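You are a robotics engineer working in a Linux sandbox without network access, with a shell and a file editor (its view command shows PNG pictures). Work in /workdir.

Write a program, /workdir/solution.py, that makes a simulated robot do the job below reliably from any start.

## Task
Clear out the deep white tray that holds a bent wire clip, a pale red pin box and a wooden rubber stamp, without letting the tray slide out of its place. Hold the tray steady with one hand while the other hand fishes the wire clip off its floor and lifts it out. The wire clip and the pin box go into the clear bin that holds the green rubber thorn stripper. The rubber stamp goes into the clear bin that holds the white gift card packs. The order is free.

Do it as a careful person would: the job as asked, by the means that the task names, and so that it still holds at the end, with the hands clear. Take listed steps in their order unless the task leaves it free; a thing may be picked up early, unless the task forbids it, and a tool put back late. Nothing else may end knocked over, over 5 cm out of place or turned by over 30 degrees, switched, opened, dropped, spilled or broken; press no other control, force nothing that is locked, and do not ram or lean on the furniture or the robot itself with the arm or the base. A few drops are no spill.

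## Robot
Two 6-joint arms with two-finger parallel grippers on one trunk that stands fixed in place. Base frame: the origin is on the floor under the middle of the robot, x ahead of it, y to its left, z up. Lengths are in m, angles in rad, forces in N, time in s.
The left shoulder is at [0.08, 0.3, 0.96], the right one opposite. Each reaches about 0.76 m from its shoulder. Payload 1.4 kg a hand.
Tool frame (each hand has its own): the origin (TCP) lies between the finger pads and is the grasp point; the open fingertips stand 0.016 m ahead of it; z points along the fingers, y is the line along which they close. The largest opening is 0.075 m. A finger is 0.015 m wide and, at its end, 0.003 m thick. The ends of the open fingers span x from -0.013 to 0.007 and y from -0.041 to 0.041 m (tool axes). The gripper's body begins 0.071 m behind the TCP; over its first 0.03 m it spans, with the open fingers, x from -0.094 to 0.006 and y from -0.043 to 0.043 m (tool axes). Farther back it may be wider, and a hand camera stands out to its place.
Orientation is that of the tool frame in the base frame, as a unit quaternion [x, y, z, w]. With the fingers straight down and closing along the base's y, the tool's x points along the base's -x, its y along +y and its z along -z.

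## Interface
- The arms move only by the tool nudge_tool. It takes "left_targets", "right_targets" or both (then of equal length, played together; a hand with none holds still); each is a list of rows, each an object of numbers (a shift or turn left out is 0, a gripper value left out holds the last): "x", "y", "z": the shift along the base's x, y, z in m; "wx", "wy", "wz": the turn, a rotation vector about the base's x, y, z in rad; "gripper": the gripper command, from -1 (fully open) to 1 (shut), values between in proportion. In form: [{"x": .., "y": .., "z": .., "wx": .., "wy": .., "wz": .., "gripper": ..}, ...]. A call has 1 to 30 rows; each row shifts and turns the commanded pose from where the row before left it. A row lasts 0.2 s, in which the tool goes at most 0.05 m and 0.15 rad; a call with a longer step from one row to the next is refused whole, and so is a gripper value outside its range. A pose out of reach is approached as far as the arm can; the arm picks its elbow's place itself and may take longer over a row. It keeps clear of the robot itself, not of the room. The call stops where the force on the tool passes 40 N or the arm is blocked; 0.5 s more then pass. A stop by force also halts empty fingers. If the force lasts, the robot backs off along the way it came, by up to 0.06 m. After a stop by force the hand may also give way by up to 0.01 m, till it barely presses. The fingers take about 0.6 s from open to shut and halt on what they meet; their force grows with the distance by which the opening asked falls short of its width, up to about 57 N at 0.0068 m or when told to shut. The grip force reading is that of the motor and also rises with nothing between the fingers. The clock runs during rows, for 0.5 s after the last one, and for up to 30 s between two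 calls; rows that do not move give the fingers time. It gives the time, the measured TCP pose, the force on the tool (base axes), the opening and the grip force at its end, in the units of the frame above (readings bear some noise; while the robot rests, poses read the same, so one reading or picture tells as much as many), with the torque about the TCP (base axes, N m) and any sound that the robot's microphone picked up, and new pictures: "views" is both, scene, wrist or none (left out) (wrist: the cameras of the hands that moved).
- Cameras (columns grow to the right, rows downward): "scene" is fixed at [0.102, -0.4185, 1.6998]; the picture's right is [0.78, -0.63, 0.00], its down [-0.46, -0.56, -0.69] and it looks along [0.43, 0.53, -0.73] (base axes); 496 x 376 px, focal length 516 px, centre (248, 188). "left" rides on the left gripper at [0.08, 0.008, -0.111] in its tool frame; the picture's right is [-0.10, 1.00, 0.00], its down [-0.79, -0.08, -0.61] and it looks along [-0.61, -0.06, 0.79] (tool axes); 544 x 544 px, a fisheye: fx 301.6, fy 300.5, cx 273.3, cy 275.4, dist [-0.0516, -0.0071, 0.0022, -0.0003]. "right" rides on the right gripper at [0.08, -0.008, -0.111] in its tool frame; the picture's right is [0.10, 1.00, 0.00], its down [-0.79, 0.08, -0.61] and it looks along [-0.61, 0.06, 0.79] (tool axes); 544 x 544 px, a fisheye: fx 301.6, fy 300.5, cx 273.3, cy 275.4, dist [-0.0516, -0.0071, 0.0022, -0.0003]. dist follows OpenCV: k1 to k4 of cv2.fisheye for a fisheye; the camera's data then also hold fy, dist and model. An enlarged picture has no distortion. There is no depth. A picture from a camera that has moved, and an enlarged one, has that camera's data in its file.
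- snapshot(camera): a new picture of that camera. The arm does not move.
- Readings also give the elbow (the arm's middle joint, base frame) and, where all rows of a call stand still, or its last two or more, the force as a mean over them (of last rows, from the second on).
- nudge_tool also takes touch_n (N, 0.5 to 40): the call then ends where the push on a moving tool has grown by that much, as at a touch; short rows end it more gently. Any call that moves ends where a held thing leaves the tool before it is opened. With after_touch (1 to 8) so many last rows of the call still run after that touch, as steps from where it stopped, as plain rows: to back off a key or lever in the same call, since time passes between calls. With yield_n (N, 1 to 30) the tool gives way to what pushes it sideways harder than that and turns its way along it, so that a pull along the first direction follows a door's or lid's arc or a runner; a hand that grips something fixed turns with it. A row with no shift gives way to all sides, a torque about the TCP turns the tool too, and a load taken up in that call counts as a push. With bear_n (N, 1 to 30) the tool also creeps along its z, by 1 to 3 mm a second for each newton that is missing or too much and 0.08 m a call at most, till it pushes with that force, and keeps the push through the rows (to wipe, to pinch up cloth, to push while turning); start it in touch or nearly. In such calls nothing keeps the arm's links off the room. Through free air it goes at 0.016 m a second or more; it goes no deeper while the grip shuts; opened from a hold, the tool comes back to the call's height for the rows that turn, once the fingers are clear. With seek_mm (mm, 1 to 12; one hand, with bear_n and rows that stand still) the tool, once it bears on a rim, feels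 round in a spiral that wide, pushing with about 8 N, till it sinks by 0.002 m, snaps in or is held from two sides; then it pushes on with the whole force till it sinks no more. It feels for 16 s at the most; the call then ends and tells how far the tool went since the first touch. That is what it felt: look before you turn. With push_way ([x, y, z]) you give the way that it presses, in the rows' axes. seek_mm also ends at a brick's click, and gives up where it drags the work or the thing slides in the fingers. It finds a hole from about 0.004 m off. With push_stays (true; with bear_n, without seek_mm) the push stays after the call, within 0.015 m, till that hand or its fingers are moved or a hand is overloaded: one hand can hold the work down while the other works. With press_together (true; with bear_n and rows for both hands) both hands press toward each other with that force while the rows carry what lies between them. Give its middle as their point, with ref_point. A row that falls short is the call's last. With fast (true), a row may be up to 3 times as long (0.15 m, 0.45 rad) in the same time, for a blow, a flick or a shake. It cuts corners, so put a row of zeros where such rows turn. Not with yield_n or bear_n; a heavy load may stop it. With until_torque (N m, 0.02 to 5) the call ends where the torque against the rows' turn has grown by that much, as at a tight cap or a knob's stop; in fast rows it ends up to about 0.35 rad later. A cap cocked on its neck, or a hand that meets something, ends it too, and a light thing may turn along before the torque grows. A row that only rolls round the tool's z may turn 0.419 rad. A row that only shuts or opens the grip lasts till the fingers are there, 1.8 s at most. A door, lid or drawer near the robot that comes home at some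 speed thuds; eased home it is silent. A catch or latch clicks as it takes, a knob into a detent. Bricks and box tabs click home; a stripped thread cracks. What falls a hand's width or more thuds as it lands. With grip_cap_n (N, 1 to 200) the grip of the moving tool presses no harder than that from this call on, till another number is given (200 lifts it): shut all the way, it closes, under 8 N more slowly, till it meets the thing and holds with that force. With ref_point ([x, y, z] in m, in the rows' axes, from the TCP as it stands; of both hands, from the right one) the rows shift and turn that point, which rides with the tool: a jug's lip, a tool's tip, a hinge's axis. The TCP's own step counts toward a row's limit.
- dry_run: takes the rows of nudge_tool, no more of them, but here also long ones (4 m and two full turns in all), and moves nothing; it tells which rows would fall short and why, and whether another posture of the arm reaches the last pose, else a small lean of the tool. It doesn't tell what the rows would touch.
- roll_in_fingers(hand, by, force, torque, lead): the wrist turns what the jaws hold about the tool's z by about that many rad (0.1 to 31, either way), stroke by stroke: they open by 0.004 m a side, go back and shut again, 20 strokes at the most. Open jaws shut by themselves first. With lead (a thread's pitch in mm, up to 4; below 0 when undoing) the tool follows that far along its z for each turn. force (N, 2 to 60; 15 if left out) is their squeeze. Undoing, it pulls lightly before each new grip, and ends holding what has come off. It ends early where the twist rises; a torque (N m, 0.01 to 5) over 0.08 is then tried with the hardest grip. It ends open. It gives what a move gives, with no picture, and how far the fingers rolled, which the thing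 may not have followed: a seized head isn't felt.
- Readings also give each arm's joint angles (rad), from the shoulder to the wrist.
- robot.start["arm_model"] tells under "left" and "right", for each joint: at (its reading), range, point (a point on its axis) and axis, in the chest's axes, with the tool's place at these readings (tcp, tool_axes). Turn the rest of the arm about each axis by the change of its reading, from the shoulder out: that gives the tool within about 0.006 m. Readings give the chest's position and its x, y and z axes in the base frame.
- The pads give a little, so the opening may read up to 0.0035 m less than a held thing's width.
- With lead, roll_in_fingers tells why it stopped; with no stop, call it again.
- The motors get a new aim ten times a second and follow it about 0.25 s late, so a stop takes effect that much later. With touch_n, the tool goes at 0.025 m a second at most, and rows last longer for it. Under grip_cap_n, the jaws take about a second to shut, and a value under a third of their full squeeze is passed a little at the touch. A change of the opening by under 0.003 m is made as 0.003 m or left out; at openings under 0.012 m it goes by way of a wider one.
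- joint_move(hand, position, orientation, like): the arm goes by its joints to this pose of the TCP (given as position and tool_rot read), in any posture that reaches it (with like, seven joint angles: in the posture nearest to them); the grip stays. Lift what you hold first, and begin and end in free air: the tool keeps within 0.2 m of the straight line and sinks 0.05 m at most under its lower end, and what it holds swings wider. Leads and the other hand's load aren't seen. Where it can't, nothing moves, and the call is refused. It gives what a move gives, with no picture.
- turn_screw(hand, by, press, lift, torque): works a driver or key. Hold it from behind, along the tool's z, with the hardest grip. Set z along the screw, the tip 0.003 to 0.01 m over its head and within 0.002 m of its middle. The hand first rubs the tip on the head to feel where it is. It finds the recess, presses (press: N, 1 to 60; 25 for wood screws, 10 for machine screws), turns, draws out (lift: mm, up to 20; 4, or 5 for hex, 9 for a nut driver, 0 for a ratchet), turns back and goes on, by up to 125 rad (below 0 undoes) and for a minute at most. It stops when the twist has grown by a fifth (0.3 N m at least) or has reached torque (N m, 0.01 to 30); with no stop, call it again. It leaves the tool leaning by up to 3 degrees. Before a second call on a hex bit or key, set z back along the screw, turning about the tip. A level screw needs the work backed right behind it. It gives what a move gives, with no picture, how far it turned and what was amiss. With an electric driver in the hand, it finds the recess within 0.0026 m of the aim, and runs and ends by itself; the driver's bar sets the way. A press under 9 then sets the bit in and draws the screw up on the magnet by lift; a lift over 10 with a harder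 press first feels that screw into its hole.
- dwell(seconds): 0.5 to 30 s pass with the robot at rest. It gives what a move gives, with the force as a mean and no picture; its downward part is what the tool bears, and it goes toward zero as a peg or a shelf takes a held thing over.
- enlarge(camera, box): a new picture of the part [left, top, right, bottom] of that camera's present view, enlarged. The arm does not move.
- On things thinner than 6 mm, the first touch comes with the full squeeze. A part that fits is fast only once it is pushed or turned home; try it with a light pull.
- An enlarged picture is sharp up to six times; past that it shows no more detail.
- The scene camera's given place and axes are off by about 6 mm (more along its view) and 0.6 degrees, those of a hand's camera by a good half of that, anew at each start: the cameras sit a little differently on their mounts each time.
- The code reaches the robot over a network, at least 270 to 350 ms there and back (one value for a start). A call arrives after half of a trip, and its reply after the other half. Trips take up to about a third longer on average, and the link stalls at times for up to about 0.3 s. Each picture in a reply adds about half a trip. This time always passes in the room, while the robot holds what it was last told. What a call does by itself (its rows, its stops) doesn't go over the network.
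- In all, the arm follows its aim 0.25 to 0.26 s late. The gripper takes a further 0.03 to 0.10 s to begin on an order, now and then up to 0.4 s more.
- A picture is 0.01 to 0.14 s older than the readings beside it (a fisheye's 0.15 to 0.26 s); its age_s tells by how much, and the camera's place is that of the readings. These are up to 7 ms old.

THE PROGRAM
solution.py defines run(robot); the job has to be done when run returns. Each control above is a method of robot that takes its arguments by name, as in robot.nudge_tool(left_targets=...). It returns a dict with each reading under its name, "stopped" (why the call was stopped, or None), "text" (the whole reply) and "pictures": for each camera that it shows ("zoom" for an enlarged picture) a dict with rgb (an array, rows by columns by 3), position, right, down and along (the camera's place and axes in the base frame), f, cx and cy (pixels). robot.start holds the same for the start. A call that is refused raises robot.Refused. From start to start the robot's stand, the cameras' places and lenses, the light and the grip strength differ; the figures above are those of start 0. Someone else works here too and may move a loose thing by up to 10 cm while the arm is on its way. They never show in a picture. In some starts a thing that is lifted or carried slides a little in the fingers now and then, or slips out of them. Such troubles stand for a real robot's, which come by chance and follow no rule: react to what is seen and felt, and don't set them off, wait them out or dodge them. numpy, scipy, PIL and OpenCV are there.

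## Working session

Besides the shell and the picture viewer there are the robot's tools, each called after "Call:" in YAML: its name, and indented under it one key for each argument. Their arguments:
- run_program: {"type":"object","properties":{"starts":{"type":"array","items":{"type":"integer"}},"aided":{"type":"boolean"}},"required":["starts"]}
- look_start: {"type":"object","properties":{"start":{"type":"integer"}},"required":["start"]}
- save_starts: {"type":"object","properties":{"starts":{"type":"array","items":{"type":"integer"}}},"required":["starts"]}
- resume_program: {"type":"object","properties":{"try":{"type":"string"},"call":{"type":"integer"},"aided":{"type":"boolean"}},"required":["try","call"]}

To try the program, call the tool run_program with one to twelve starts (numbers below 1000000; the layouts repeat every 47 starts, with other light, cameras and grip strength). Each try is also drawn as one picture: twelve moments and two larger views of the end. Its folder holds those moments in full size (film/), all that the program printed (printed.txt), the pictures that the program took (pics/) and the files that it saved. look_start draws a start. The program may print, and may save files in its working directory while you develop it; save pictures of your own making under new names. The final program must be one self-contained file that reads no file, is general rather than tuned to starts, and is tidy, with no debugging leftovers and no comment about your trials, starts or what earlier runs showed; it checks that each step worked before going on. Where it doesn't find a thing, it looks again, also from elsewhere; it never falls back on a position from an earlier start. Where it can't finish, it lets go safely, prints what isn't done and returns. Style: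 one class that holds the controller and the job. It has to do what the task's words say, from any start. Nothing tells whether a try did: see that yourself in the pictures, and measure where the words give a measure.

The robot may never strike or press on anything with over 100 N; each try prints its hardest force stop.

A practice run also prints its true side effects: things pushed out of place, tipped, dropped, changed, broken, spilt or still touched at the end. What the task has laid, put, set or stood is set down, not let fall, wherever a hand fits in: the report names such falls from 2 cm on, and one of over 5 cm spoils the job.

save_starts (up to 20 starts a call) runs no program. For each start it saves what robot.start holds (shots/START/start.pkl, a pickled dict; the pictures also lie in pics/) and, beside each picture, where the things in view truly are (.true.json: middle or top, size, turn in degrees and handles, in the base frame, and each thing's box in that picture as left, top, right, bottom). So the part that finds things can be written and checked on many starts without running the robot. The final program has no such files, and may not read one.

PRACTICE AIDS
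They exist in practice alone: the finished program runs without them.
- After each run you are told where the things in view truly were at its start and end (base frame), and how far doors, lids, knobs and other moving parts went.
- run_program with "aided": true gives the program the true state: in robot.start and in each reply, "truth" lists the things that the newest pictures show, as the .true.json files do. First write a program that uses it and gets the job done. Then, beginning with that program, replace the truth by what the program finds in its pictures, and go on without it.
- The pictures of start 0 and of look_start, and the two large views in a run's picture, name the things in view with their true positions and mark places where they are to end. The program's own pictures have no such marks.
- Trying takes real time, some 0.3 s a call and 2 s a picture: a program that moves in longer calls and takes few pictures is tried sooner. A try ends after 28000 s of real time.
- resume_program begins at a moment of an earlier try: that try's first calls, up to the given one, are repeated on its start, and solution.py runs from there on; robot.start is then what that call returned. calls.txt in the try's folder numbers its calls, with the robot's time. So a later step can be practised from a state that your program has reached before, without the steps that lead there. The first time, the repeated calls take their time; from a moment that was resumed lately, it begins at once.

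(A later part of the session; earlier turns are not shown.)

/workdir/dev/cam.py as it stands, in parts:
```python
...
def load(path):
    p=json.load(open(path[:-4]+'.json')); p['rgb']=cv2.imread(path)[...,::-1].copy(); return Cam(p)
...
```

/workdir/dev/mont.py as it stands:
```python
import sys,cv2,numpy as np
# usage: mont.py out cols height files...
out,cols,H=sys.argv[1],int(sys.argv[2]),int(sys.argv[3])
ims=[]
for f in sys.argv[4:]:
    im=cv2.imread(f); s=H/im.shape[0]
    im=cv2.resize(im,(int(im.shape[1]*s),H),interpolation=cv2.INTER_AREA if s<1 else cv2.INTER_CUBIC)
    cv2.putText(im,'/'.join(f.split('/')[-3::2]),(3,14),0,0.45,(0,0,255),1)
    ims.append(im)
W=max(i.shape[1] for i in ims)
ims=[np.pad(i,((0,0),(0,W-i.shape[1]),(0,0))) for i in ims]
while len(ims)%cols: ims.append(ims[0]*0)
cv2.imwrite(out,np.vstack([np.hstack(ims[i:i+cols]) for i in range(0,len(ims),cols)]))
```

```bash
cd /workdir; cat solution.py | tail -60; cat dev/t4.py; ls runs; ls runs/005_start0 runs/005_start0/pics
```

```text
from scipy.spatial.transform import Rotation as Rot
def rot(v): return Rot.from_rotvec(v).as_matrix()
def tool(head,tilt,roll=0):
    return rot([0,0,np.radians(head)])@rot([0,-np.radians(tilt),0])@np.diag([-1.,1,-1])@rot([0,0,np.radians(roll)])
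class B:
    def __init__(s,robot):
        s.r=robot;s.log=[('start',robot.start)];s.last=robot.start
        s.cmd={h:s.pose(h) for h in('left','right')}
        t=robot.start.get('truth',[]); t=t['things'] if isinstance(t,dict) else t
        s.T={x['name']:x for x in t}
    def pose(s,h): return np.array(s.last[h+'_position']),Rot.from_quat(s.last[h+'_tool_rot']).as_matrix()
    def keep(s,tag,r):
        s.log.append((tag,r))
        if 'left_position' in r: s.last=r
        return r
    def go(s,h,P,R=None,views='none',grip=None,still=1,step=0.04,**kw):
        p0,R0=s.cmd[h]; R=R0 if R is None else R
        d=np.array(P)-p0; w=Rot.from_matrix(R@R0.T).as_rotvec()
        n=int(max(1,np.ceil(np.linalg.norm(d)/step),np.ceil(np.linalg.norm(w)/0.13)))
        rows=[dict(x=d[0]/n,y=d[1]/n,z=d[2]/n,wx=w[0]/n,wy=w[1]/n,wz=w[2]/n) for i in range(n)]+[{'x':0.} for i in range(still)]
        if grip is not None:
            for r in rows:r['gripper']=grip
        r=s.keep((h,np.array(P),R),s.r.nudge_tool(**{h+'_targets':rows},views=views,**kw))
        s.cmd[h]=(np.array(P,float),R)
        p,Rm=s.pose(h)
        ex=[l for l in r['text'].split('\n') if not l.startswith(('left_','right_','chest','time_s')) and 'allow a turn' not in l]

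        return r
    def zoom(s,P,hw):
        p=s.r.start['pictures']['scene'];d=np.array(P)-p['position'];z=d@p['along']
        u,v=p['cx']+p['f']*d@p['right']/z, p['cy']+p['f']*d@p['down']/z
        h=max(hw*p['f']/z,42)
        u=np.clip(u,h,496-h);v=np.clip(v,h*.758,376-h*.758)
        return s.keep('zoom',s.r.enlarge(camera='scene',box=[int(u-h),int(v-h*0.758),int(u+h),int(v+h*0.758)]))
    def save(s): pickle.dump(s.log,open('log.pkl','wb'))
def run(robot):
    b=B(robot); c=np.array(b.T['ribbon tray']['centre']); y=c[1]
    b.zoom(c,0.19); b.zoom(b.T['bent wire clip']['centre'],0.05); b.zoom(c+[0.02,0.215,0],0.15); b.zoom(c+[0.02,-0.205,0],0.15)
    def look(h,P,R,z=False,**k):
        b.go(h,P,R,views='wrist',still=2,**k)
        if z: b.zoom(np.array(P)+[0,0,0.02],0.12)
    b.go('left',[0.32,0.3,1.04],tool(0,20))
    look('left',[0.50,y+0.10,1.10],tool(-25,50,90))
    look('left',[0.50,y+0.055,1.06],tool(-20,44))
    look('left',[0.54,y+0.055,1.0],tool(-20,38))
    look('left',[0.545,y+0.055,0.965],tool(-20,36),True,grip=0.)
    look('left',[0.54,y+0.055,1.02],tool(-55,44),grip=-1)
    look('left',[0.52,y-0.015,1.02],tool(0,48))
    look('left',[0.54,y+0.2,1.03],tool(0,34))
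    b.go('left',[0.36,0.33,1.06],tool(0,30))
    b.go('right',[0.32,-0.3,1.04],tool(0,20))
    look('right',[0.54,y-0.16,1.10],tool(15,52,-90))
    look('right',[0.52,y-0.075,1.04],tool(0,42))
    look('right',[0.535,y-0.075,1.005],tool(0,40))
    look('right',[0.465,y-0.06,1.01],tool(90,36))
    look('right',[0.58,y-0.19,1.05],tool(0,46))
    b.go('right',[0.36,-0.33,1.06],tool(0,30),views='scene')
    for t,r in b.log:
        for p in r.get('pictures',{}).values(): p.pop('rgb',None)
    b.save()
from fit import *
import glob
from scipy.optimize import least_squares
# nominal mount
M={}
for h in('left','right'):
    ps=[];Rs=[]
    for s in range(36):
        d=pickle.load(open(f'shots/{s}/start.pkl','rb')); c=Cam(d['pictures'][h]); R=Rot.from_quat(d[h+'_tool_rot']).as_matrix()
        ps.append((c.pos-d[h+'_position'])@R); Rs.append(R.T@c.R)
    Rm=Rot.from_matrix(Rs).mean(); M[h]=(np.mean(ps,0),Rm.as_matrix())
    print(h,np.round(M[h][0],4),np.round(np.std(ps,0),4),np.round(M[h][1].T,4),np.degrees((Rot.from_matrix(Rs)*Rm.inv()).as_rotvec().std(0)))
pickle.dump(M,open('dev/mount.pkl','wb'))
data=[]
def add(name,h,cam,g):
    cam.pos,cam.R=M[h]; g=cv2.GaussianBlur(g,(0,0),0.7)
    data.append((name,h,cam,g))
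for d in sorted(glob.glob('runs/005_*'))+['runs/004_start2']:
    L,pics=runpics(d)
    for h in('left','right'):
        ims=[load(f) for f,tag,r in pics if tag[0]==h and 'zoom' not in f and 'scene' not in f and r[h+'_grip_width']>0.07]
        add(d,h,ims[0],np.median([c.rgb.astype(np.float32).mean(2) for c in ims],0).astype(np.float32))
zs=np.array([0.012,0.006,0,-0.008,-0.016,-0.024,-0.032,-0.04,-0.048])
t=np.array([.0035,.0045,.0055,.008,.011,.0145,.018,.021,.024]); xf=-0.013-(0.016-zs)*0.55
def model(t,xf,zt):
    P=[];D=[]
    for s in(-1,1):
        for k,z in enumerate(zs): P.append([0.007,s*(0.0375+t[k]),z]);D.append([0,s,0])
        for k,z in enumerate(zs): P.append([xf[k],s*0.0375,z]);D.append([0,-s,0])
        P.append([0.007,s*0.039,zt]);D.append([0,0,1])
    return np.array(P),np.array(D,float)
off=np.zeros((len(data),3)); zt=0.016
P,D=model(t,xf,zt)
for i,(n,h,cam,g) in enumerate(data):
    best=None
    G=np.stack(np.meshgrid(*[np.arange(-.012,.0121,.0015)]*3),-1).reshape(-1,3)
    a=samp(g,cam.proj(P+G[:,None]+D*0.0012));b=samp(g,cam.proj(P+G[:,None]-D*0.0012))
    off[i]=G[np.nanmean(np.tanh((a-b)/60),1).argmax()]
for it in range(4):
    P,D=model(t,xf,zt); obs=[]
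    for i,(n,h,cam,g) in enumerate(data):
        u=cam.proj(P+off[i]); nn=cam.proj(P+off[i]+D*1e-3)-u; nn/=np.linalg.norm(nn,axis=1,keepdims=True)
        s=np.arange(-6,6.01,0.1); q=u[:,None]+nn[:,None]*s[None,:,None]
        gr=samp(g,q+nn[:,None])-samp(g,q-nn[:,None]); gr=ndi.gaussian_filter1d(gr,5,axis=1)
        obs.append((u+nn*s[gr.argmax(1)][:,None],nn,gr.max(1)>15))
    def res(v):
        P,D=model(v[:9],v[9:18],0.016); o=v[18:].reshape(-1,3); r=[]
        for i,(n,h,cam,g) in enumerate(data):
            u,nn,ok=obs[i]; r.append(((cam.proj(P+o[i])-u)*nn).sum(1)*ok)
        return np.r_[np.concatenate(r),o.ravel()/0.004*0.3]
    r=least_squares(res,np.r_[t,xf,off.ravel()],loss='soft_l1',f_scale=0.5,x_scale=1e-3)
    t,xf,off=r.x[:9],r.x[9:18],r.x[18:].reshape(-1,3)
    print('rms',np.sqrt(np.mean(r.fun**2)),np.median(np.abs(r.fun)))
print('t',np.round(t,4),'xf',np.round(xf,4)); print('mean',off.mean(0),'std',off.std(0)); print(np.round(off*1e3,1).tolist())
pickle.dump({(n,h):off[i] for i,(n,h,_,_) in enumerate(data)},open('dev/off.pkl','wb'))
003_start5
004_start2
005_start0
005_start1
005_start11
005_start13
005_start19
005_start20
005_start21
005_start24
005_start26
005_start4
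005_start6
005_start9
runs/005_start0:
calls.txt
film
film.png
log.pkl
pics
printed.txt
solution.py

runs/005_start0/pics:
000_left.json
000_left.png
000_right.json
000_right.png
000_scene.json
000_scene.png
001_zoom.json
001_zoom.png
002_zoom.json
002_zoom.png
003_zoom.json
003_zoom.png
004_zoom.json
004_zoom.png
006_left.json
006_left.png
008_left.json
008_left.png
009_left.json
009_left.png
011_left.json
011_left.png
012_zoom.json
012_zoom.png
013_left.json
013_left.png
014_left.json
014_left.png
016_left.json
016_left.png
020_right.json
020_right.png
022_right.json
022_right.png
023_right.json
023_right.png
025_right.json
025_right.png
026_right.json
026_right.png
028_scene.json
028_scene.png
```

```bash
cd /workdir; python3 dev/mont.py view/m0.png 4 450 runs/005_start0/pics/00[1-4]_zoom.png runs/005_start0/pics/0{06,08,09,11,13,14,16}_left.png runs/005_start0/pics/0{20,22,23,25,26}_right.png; cat shots/0/*scene*.true.json 2>/dev/null | head -c 5000; ls shots/0 shots/0/*
```

```text
shots/0/start.pkl

shots/0:
pics
start.pkl

shots/0/pics:
000_left.json
000_left.png
000_left.true.json
000_right.json
000_right.png
000_right.true.json
000_scene.json
000_scene.png
000_scene.true.json
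```

View /workdir/view/m0.png

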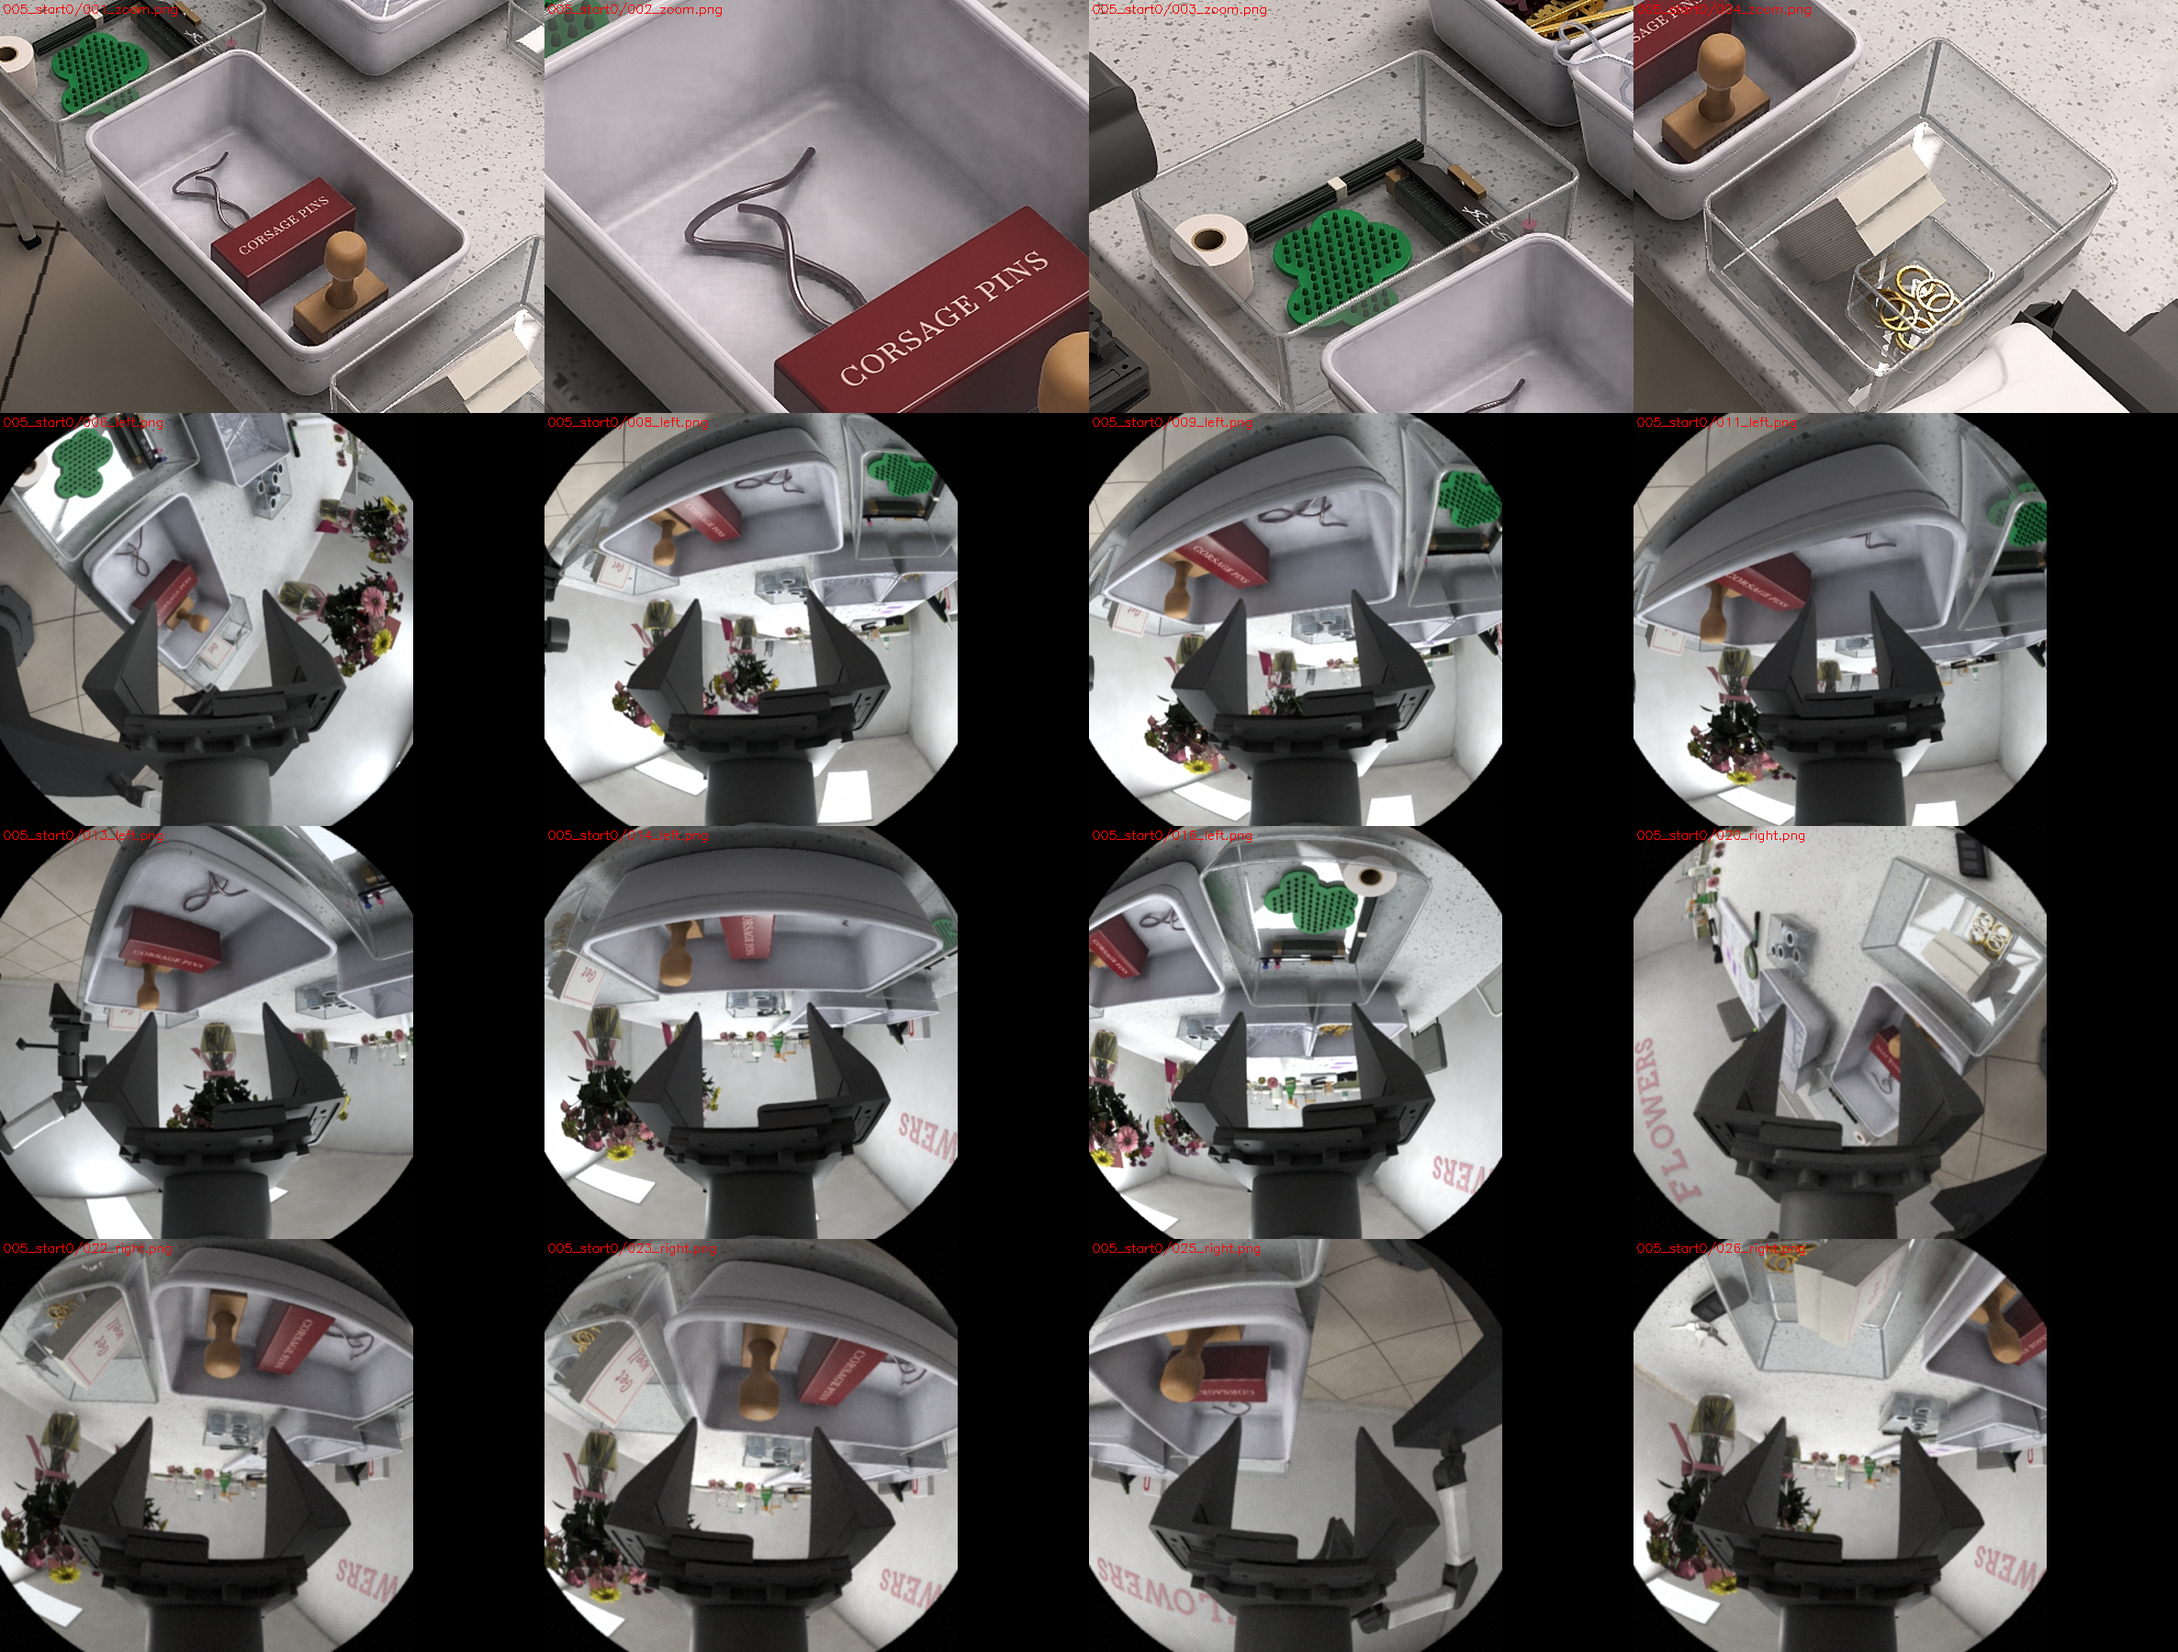

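```bash
cd /workdir; python3 - <<'E'
import json,pickle,numpy as np
t=json.load(open('shots/0/pics/000_scene.true.json'))
t=t['things'] if isinstance(t,dict) else t
for x in t: print({k:v for k,v in x.items() if k not in('box',)})
d=pickle.load(open('shots/0/start.pkl','rb'))
print(d.keys()); print(d['arm_model']['left']); print(d['arm_model']['right']); print({k:v for k,v in d['pictures']['left'].items() if k!='rgb'})
E
cat dev/t12.py | head -80; cat dev/t9.py | head -70
```

```text
{'name': 'rubber stamp', 'centre': [0.54, -0.005, 0.943], 'size': [0.062, 0.03, 0.078], 'yaw': 0.0, 'tilt': 0, 'foot_top_z': [0.904, 0.982]}
{'name': 'card bin', 'centre': [0.56, -0.135, 0.934], 'size': [0.135, 0.19, 0.068], 'yaw': 90.0, 'tilt': 0, 'foot_top_z': [0.9, 0.968]}
{'name': 'ribbon tray', 'centre': [0.54, 0.07, 0.936], 'size': [0.245, 0.15, 0.072], 'yaw': 90.0, 'tilt': 0, 'foot_top_z': [0.9, 0.972]}
{'name': 'bent wire clip', 'centre': [0.547, 0.125, 0.913], 'size': [0.075, 0.06, 0.024], 'yaw': 90.0, 'tilt': 3, 'foot_top_z': [0.899, 0.927]}
{'name': 'tool bin', 'centre': [0.56, 0.285, 0.934], 'size': [0.146, 0.2, 0.068], 'yaw': 90.0, 'tilt': 0, 'foot_top_z': [0.9, 0.968]}
{'name': 'pin box', 'centre': [0.54, 0.055, 0.924], 'size': [0.1, 0.04, 0.04], 'yaw': 0.0, 'tilt': 0, 'foot_top_z': [0.904, 0.944]}
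{'name': 'gold ring', 'centre': [0.529, -0.179, 0.912], 'size': [0.023, 0.023, 0.004], 'yaw': -150.0, 'tilt': 0, 'foot_top_z': [0.91, 0.914]}
{'name': 'lace roll', 'centre': [0.488, 0.325, 0.921], 'size': [0.042, 0.042, 0.034], 'yaw': 89.0, 'tilt': 0, 'foot_top_z': [0.904, 0.938]}
{'name': 'gold ring', 'centre': [0.528, -0.165, 0.915], 'size': [0.023, 0.023, 0.004], 'yaw': -90.0, 'tilt': 0, 'foot_top_z': [0.913, 0.917]}
{'name': 'gold ring', 'centre': [0.527, -0.156, 0.909], 'size': [0.023, 0.023, 0.004], 'yaw': 150.0, 'tilt': 0, 'foot_top_z': [0.908, 0.911]}
{'name': 'gold ring', 'centre': [0.529, -0.156, 0.912], 'size': [0.023, 0.023, 0.004], 'yaw': -130.0, 'tilt': 0, 'foot_top_z': [0.91, 0.914]}
{'name': 'ring tub', 'centre': [0.54, -0.167, 0.926], 'size': [0.052, 0.06, 0.044], 'yaw': 90.0, 'tilt': 0, 'foot_top_z': [0.904, 0.948]}
{'name': 'gold ring', 'centre': [0.552, -0.17, 0.915], 'size': [0.023, 0.023, 0.004], 'yaw': -110.0, 'tilt': 0, 'foot_top_z': [0.913, 0.917]}
{'name': 'key bunch', 'centre': [0.603, -0.251, 0.908], 'size': [0.069, 0.075, 0.016], 'yaw': 0.0, 'tilt': 0, 'foot_top_z': [0.9, 0.916]}
{'name': 'gold ring', 'centre': [0.551, -0.156, 0.912], 'size': [0.023, 0.023, 0.004], 'yaw': -170.0, 'tilt': 0, 'foot_top_z': [0.91, 0.914]}
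{'name': 'gift card pack', 'centre': [0.54, -0.128, 0.942], 'size': [0.018, 0.055, 0.075], 'yaw': 90.0, 'tilt': 26, 'foot_top_z': [0.904, 0.979]}
dict_keys(['stopped', 'text', 'time_s', 'left_position', 'left_tool_rot', 'left_ft_force', 'left_torque', 'left_grip_width', 'left_grasp_force', 'left_joint angles', 'left_elbow', 'right_position', 'right_tool_rot', 'right_ft_force', 'right_torque', 'right_grip_width', 'right_grasp_force', 'right_joint angles', 'right_elbow', 'chest position', 'chest axes', 'pictures', 'arm_model'])
{'at': [-0.00541, 0.13666, 0.0, 2.06315, 0.93899, 1.56486, -0.00524], 'range': [[-2.58309, 3.01942], [-1.53589, 2.05949], [0.0, 0.0], [0.03491, 3.05433], [-1.53589, 1.53589], [0.03491, 3.10669], [-2.05949, 2.05949]], 'point': [[0.06, 0.3, -0.0409], [0.08, 0.3001, 0.0], [0.08, 0.3001, 0.0], [0.116, 0.3003, 0.2615], [0.3494, 0.3015, 0.1659], [0.3891, 0.3018, 0.092], [0.3497, 0.3014, 0.0566]], 'axis': [[0.0, 0.0, -1.0], [-0.0054, 1.0, 0.0], [0.0, 0.0, 0.0], [-0.0054, 1.0, 0.0], [-0.0054, 1.0, 0.0], [1.0, 0.0054, 0.0029], [-0.0029, 0.0059, 1.0]], 'slides': [False, False, False, False, False, False, False], 'tcp': [0.3061, 0.3006, -0.0745], 'tool_axes': [[-1.0, -0.0001, -0.0029], [-0.0001, 1.0, -0.0059], [0.0029, -0.0059, -1.0]]}
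{'at': [-0.00611, 0.4667, 0.0, 1.62769, 1.04423, 1.56329, -0.00611], 'range': [[-2.58309, 3.01942], [-1.53589, 2.05949], [0.0, 0.0], [0.03491, 3.05433], [-1.53589, 1.53589], [0.03491, 3.10669], [-2.05949, 2.05949]], 'point': [[0.06, -0.3, -0.0409], [0.08, -0.3001, 0.0], [0.08, -0.3001, 0.0], [0.1988, -0.3008, 0.2358], [0.4409, -0.3023, 0.1652], [0.4807, -0.3026, 0.0914], [0.4413, -0.3021, 0.056]], 'axis': [[0.0, 0.0, 1.0], [0.0062, 1.0, 0.0], [0.0, 0.0, 0.0], [0.0062, 1.0, 0.0], [0.0062, 1.0, 0.0], [-1.0, 0.0062, -0.0029], [0.003, 0.0076, -1.0]], 'slides': [False, False, False, False, False, False, False], 'tcp': [0.3977, -0.3011, -0.0752], 'tool_axes': [[-1.0, 0.0001, -0.003], [0.0001, 1.0, 0.0076], [0.003, 0.0076, -1.0]]}
{'position': array([0.2255, 0.3087, 0.9966]), 'right': array([ 0.0992,  0.995 , -0.0064]), 'down': array([ 0.785 , -0.0743,  0.6149]), 'along': array([ 0.6114, -0.0659, -0.7885]), 'f': 301.6, 'cx': 273.3, 'cy': 275.4, 'fy': 300.5, 'dist': array([-0.0516, -0.0071,  0.0022, -0.0003]), 'model': 'fisheye', 'age_s': 0.221}
from fit import *
import glob
from kin import Arm
np.set_printoptions(linewidth=200,suppress=True)
D=[]
for j,d in enumerate(sorted(glob.glob('runs/005_*'))):
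    L=pickle.load(open(d+'/log.pkl','rb')); st=L[0][1]
    for h in('left','right'):
        A=Arm(st['arm_model'][h],np.array(st['chest position'])); q=np.array(st[h+'_joint angles']); prev=(np.array(st[h+'_position']),Rot.from_quat(st[h+'_tool_rot']).as_matrix()); rows=[]
        for tag,r in L[1:]:
            if tag[0]!=h: continue
            qc,e=A.ik(tag[1],tag[2],q); w=Rot.from_matrix(prev[1]@tag[2].T).as_rotvec()
            qb,e2=A.ik(tag[1]+0.25*(prev[0]-tag[1]),rot(0.25*w)@tag[2],qc)
            q=np.array(r[h+'_joint angles']); prev=(tag[1],tag[2])
            if e<1e-3: rows.append((np.degrees(qc-qb)[A.idx],np.degrees(qc-q)[A.idx]))
        dq=np.array([a for a,b in rows]);lag=np.array([b for a,b in rows]); out=[]
        for k in range(6):
            m=np.abs(dq[:,k])>0.7; X=np.c_[np.sign(dq[m,k]),np.ones(m.sum())]; c=np.linalg.lstsq(X,lag[m,k],rcond=None)[0]; out.append((c[0],c[1],np.std(lag[m,k]-X@c)))
        D.append(out)
        if j==0 and h=='left': print(np.round(np.c_[dq,lag],2))
D=np.array(D); print('band',D[...,0].mean(0).round(2),D[...,0].std(0).round(2)); print('bias',D[...,1].mean(0).round(2),D[...,1].std(0).round(2)); print('res',D[...,2].mean(0).round(2))
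Z=pickle.load(open('dev/Z.pkl','rb'))
def plane(c,o,a,b,ra,rb,res):
    Bv,Av=np.meshgrid(np.arange(rb[1],rb[0],-res),np.arange(ra[0],ra[1],res),indexing='ij')
    uv=(c.proj(np.array(o)+Av[...,None]*a+Bv[...,None]*b)-0.5).astype(np.float32); im=cv2.remap(c.rgb,uv[...,0],uv[...,1],cv2.INTER_CUBIC)
    for t in np.arange(-0.12,0.121,0.01):
        for s in np.arange(-0.12,0.121,0.01): dots(im,[((t-ra[0])/res,(rb[1]-s)/res)],(0,0,255) if abs(t)>1e-4 and abs(s)>1e-4 else (255,0,0),r=1.2)
    return im
ims=[]
for d,v in(('runs/005_start21',8),('runs/005_start19',8),('runs/005_start26',9)):
    L,pics=runpics(d); w=[p for p in pics if 'zoom' not in p[0] and 'scene' not in p[0]]; allr=pickle.load(open('dev/allr.pkl','rb'))
    j=sorted(glob.glob('runs/005_*')).index(d); c={t['name']:t for t in L[0][1]['truth']}['ribbon tray']['centre']
    cam=load(w[v][0]).moved(allr[v][j][1],np.array(w[v][2]['right_position']))
    ims.append(plane(cam,[0.54,c[1]-0.075,0.9],np.array([0,1,0]),np.array([0,0,1]),(-.04,.04),(-0.01,.1),0.00025))
for i in(2,4): ims.append(plane(Z[i][1][0],[0,-0.075,0],np.array([1,0,0]),np.array([0,0,1]),(-.04,.04),(-0.01,.1),0.00025))
a=np.hstack(ims)
b=np.hstack([plane(Z[i][1][0],[0,0,0.0],np.array([0,1,0]),np.array([1,0,0]),(-.14,.14),(-0.1,.1),0.000525)[:380,:533] for i in(8,0,9)])
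cv2.imwrite('view/m.png',np.vstack([a[:,:1599],b[:,:1599]])[...,::-1])
from fit import *
from scipy.interpolate import CubicSpline
from scipy.optimize import least_squares
Z=pickle.load(open('dev/Z.pkl','rb'))
def inside_rim(cam,P,m=0.004):
    d=P-cam.pos; q=cam.pos+d*((0.07-cam.pos[2])/d[...,2])[...,None]
    a=np.abs(q[...,:2])-[0.0742-0.017,0.1217-0.017]
    return np.linalg.norm(np.maximum(a,0),axis=-1)<0.017-m
# start points: (x,y,z) read off a view from (0.46,0.2,0.83) drawn at z=0.008
raw=[(.0358,.0905,.006),(.025,.0845,.010),(.0137,.0787,.017),(.003,.074,.023),(-.005,.0717,.025),(-.0175,.075,.021),(-.021,.0825,.009),(-.0125,.0725,.006),(-.0005,.0575,.006),(.006,.046,.006),(.007,.0375,.006),(.005,.027,.006),(0,.0205,.006),(-.007,.027,.007),(-.0105,.0375,.008),(-.008,.048,.010),(-.003,.0575,.012),(.0007,.07,.014),(.0007,.0845,.012)]
cp=np.array([0.46,0.2,0.83]); K=np.array([np.array([x,y,.008])+(cp-[x,y,.008])*(z-.008)/(cp[2]-.008) for x,y,z in raw])
t=np.r_[0,np.cumsum(np.linalg.norm(np.diff(K,axis=0),axis=1))]; tt=np.linspace(0,t[-1],120); B=CubicSpline(t,np.eye(len(t)))(tt)
views=[]
for d,cams in Z:
    c=cams[1]; g=loggray(c.rgb); k=c.f[0]/np.linalg.norm(c.pos)*0.001
    g=cv2.morphologyEx(g,cv2.MORPH_OPEN,np.ones((5,5),np.uint8)); bg=cv2.medianBlur(c.rgb.mean(2).astype(np.uint8),int(k*16)|1).astype(np.float32)
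    dark=np.clip((np.log(bg+12)-g-0.15)/0.35,0,1); rgb=c.rgb.astype(int); red=ndi.binary_dilation(ndi.binary_closing(rgb[...,0]>1.7*rgb[...,1]+8,iterations=8),iterations=8)
    views.append((c,dark.astype(np.float32),red.astype(np.float32),k))
K0=K.copy()
for s in(2.5,1.5,1.0,0.8):
    maps=[cv2.GaussianBlur(dk,(0,0),s*k) for c,dk,red,k in views]
    P=B@K; vis=[inside_rim(c,P)&(samp(red,c.proj(P)[None])[0]<0.5) for c,dk,red,k in views]
    def f(v):
        K=v.reshape(-1,3)*1e-3;P=B@K; e=0
        for (c,_,_,_),m,ok in zip(views,maps,vis):
            u=c.proj(P[ok])-0.5; e-=ndi.map_coordinates(m,[u[:,1],u[:,0]],order=1).sum()
        tang=np.gradient(K0,axis=0);tang/=np.linalg.norm(tang,axis=1,keepdims=True)
        return e+5e6*(((K-K0)*tang).sum(1)**2).sum()+5e7*(np.diff(P,3,axis=0)**2).sum()
    r=minimize(f,K.ravel()*1e3,method='L-BFGS-B',options=dict(eps=0.05,maxiter=40)); K=r.x.reshape(-1,3)*1e-3; print(r.fun)
P=B@K; s=np.r_[0,np.cumsum(np.linalg.norm(np.diff(P,axis=0),axis=1))]; print('len',s[-1])
Q=np.c_[[np.interp(np.linspace(0,s[-1],27),s,P[:,i]) for i in range(3)]].T
print(np.round(Q*1e3,1).tolist()); print('com',Q.mean(0),Q.min(0),Q.max(0)); pickle.dump(P,open('dev/clip.pkl','wb'))
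ims=[]
for i in(0,1,4,5,8,9):
    c=views[i][0]; im=c.rgb.copy(); dots(im,c.proj(P[::2]),(0,255,0)); ims.append(im[60:330,80:430])
cv2.imwrite('view/m.png',np.vstack([np.hstack(ims[:3]),np.hstack(ims[3:])])[...,::-1])
```

```bash
cd /workdir; python3 dev/mont.py view/m0.png 4 376 runs/005_start{0,1,4,6,9,11,13,19}/pics/012_zoom.png runs/005_start{0,1,4,6}/pics/028_scene.png; ls runs/005_start0/film
```

```text
00_0s.png
01_9s.png
02_15s.png
03_15s.png
04_23s.png
05_28s.png
06_34s.png
07_40s.png
08_48s.png
09_48s.png
10_51s.png
11_52s.png[ WARN:0@0.076] global loadsave.cpp:275 findDecoder imread_('runs/005_start6/pics/028_scene.png'): can't open/read file: check file path/integrity
Traceback (most recent call last):
  File "/workdir/dev/mont.py", line 6, in <module>
    im=cv2.imread(f); s=H/im.shape[0]
                          ^^^^^^^^
AttributeError: 'NoneType' object has no attribute 'shape'
```

View /workdir/view/m0.png

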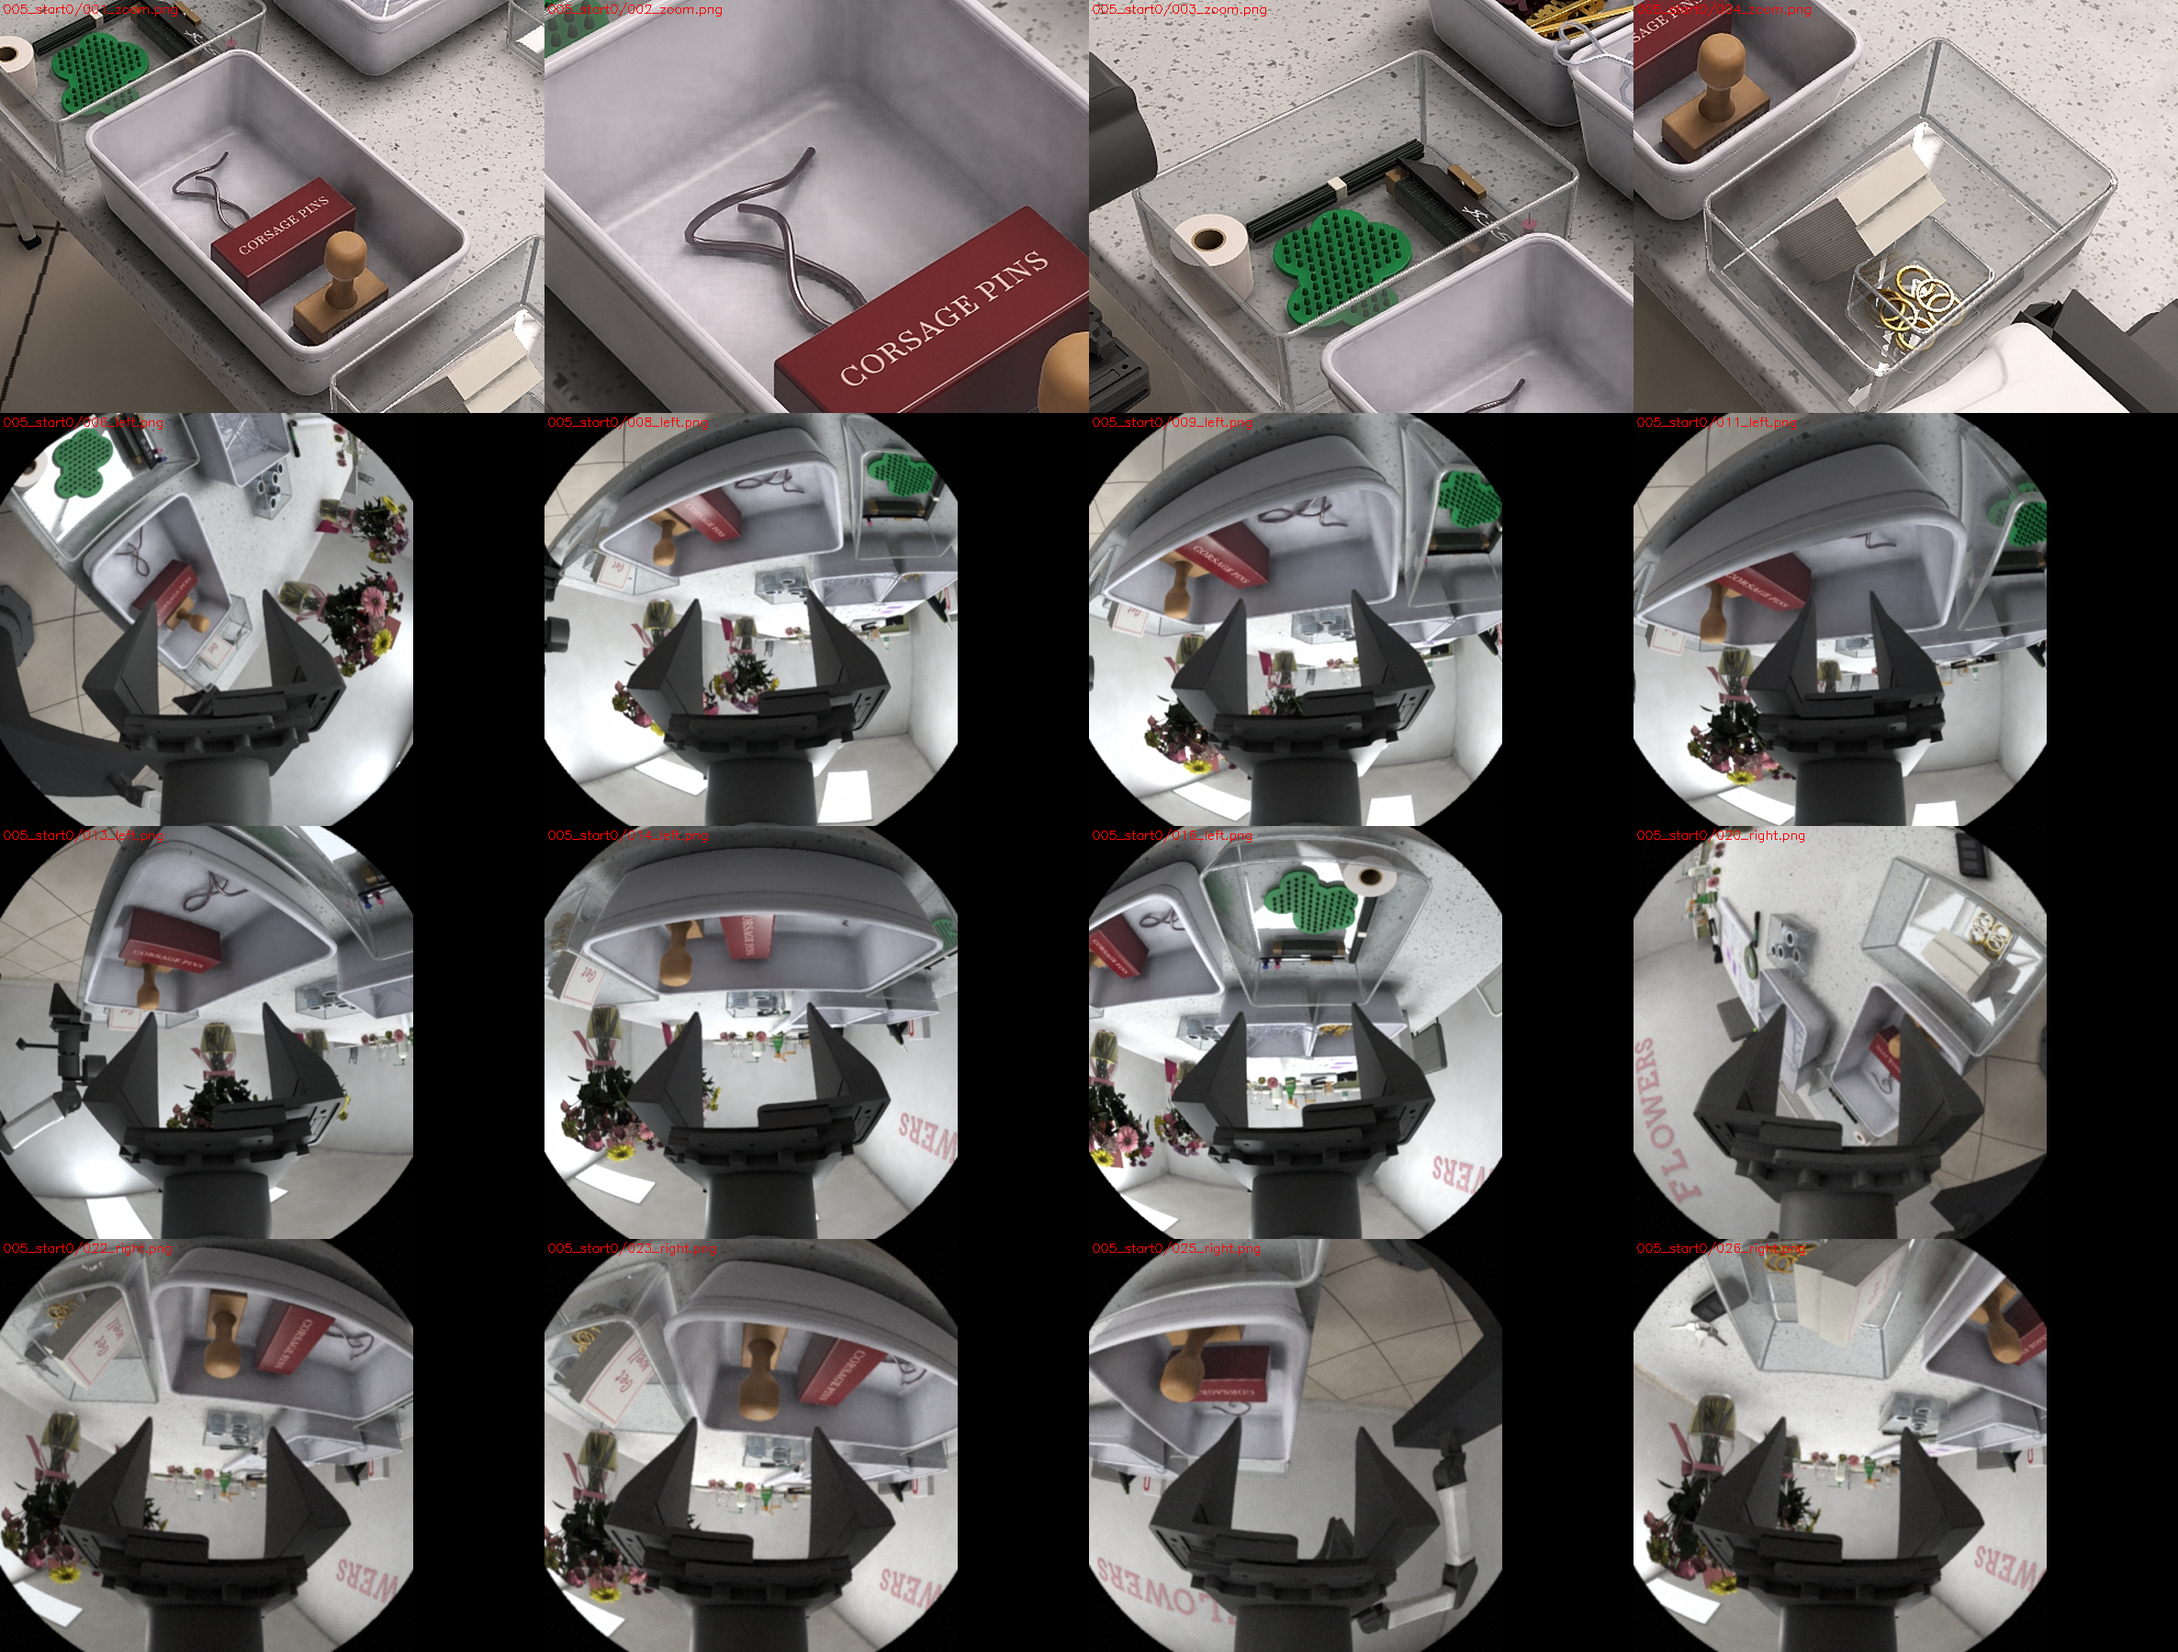

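```bash
cd /workdir; python3 dev/mont.py view/m1.png 3 376 runs/005_start{0,1,4,9,11,13}/pics/012_zoom.png; ls -la view/m1.png
```

```text
-rw-r--r-- 1 agent agent 1746276 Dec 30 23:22 view/m1.png
```

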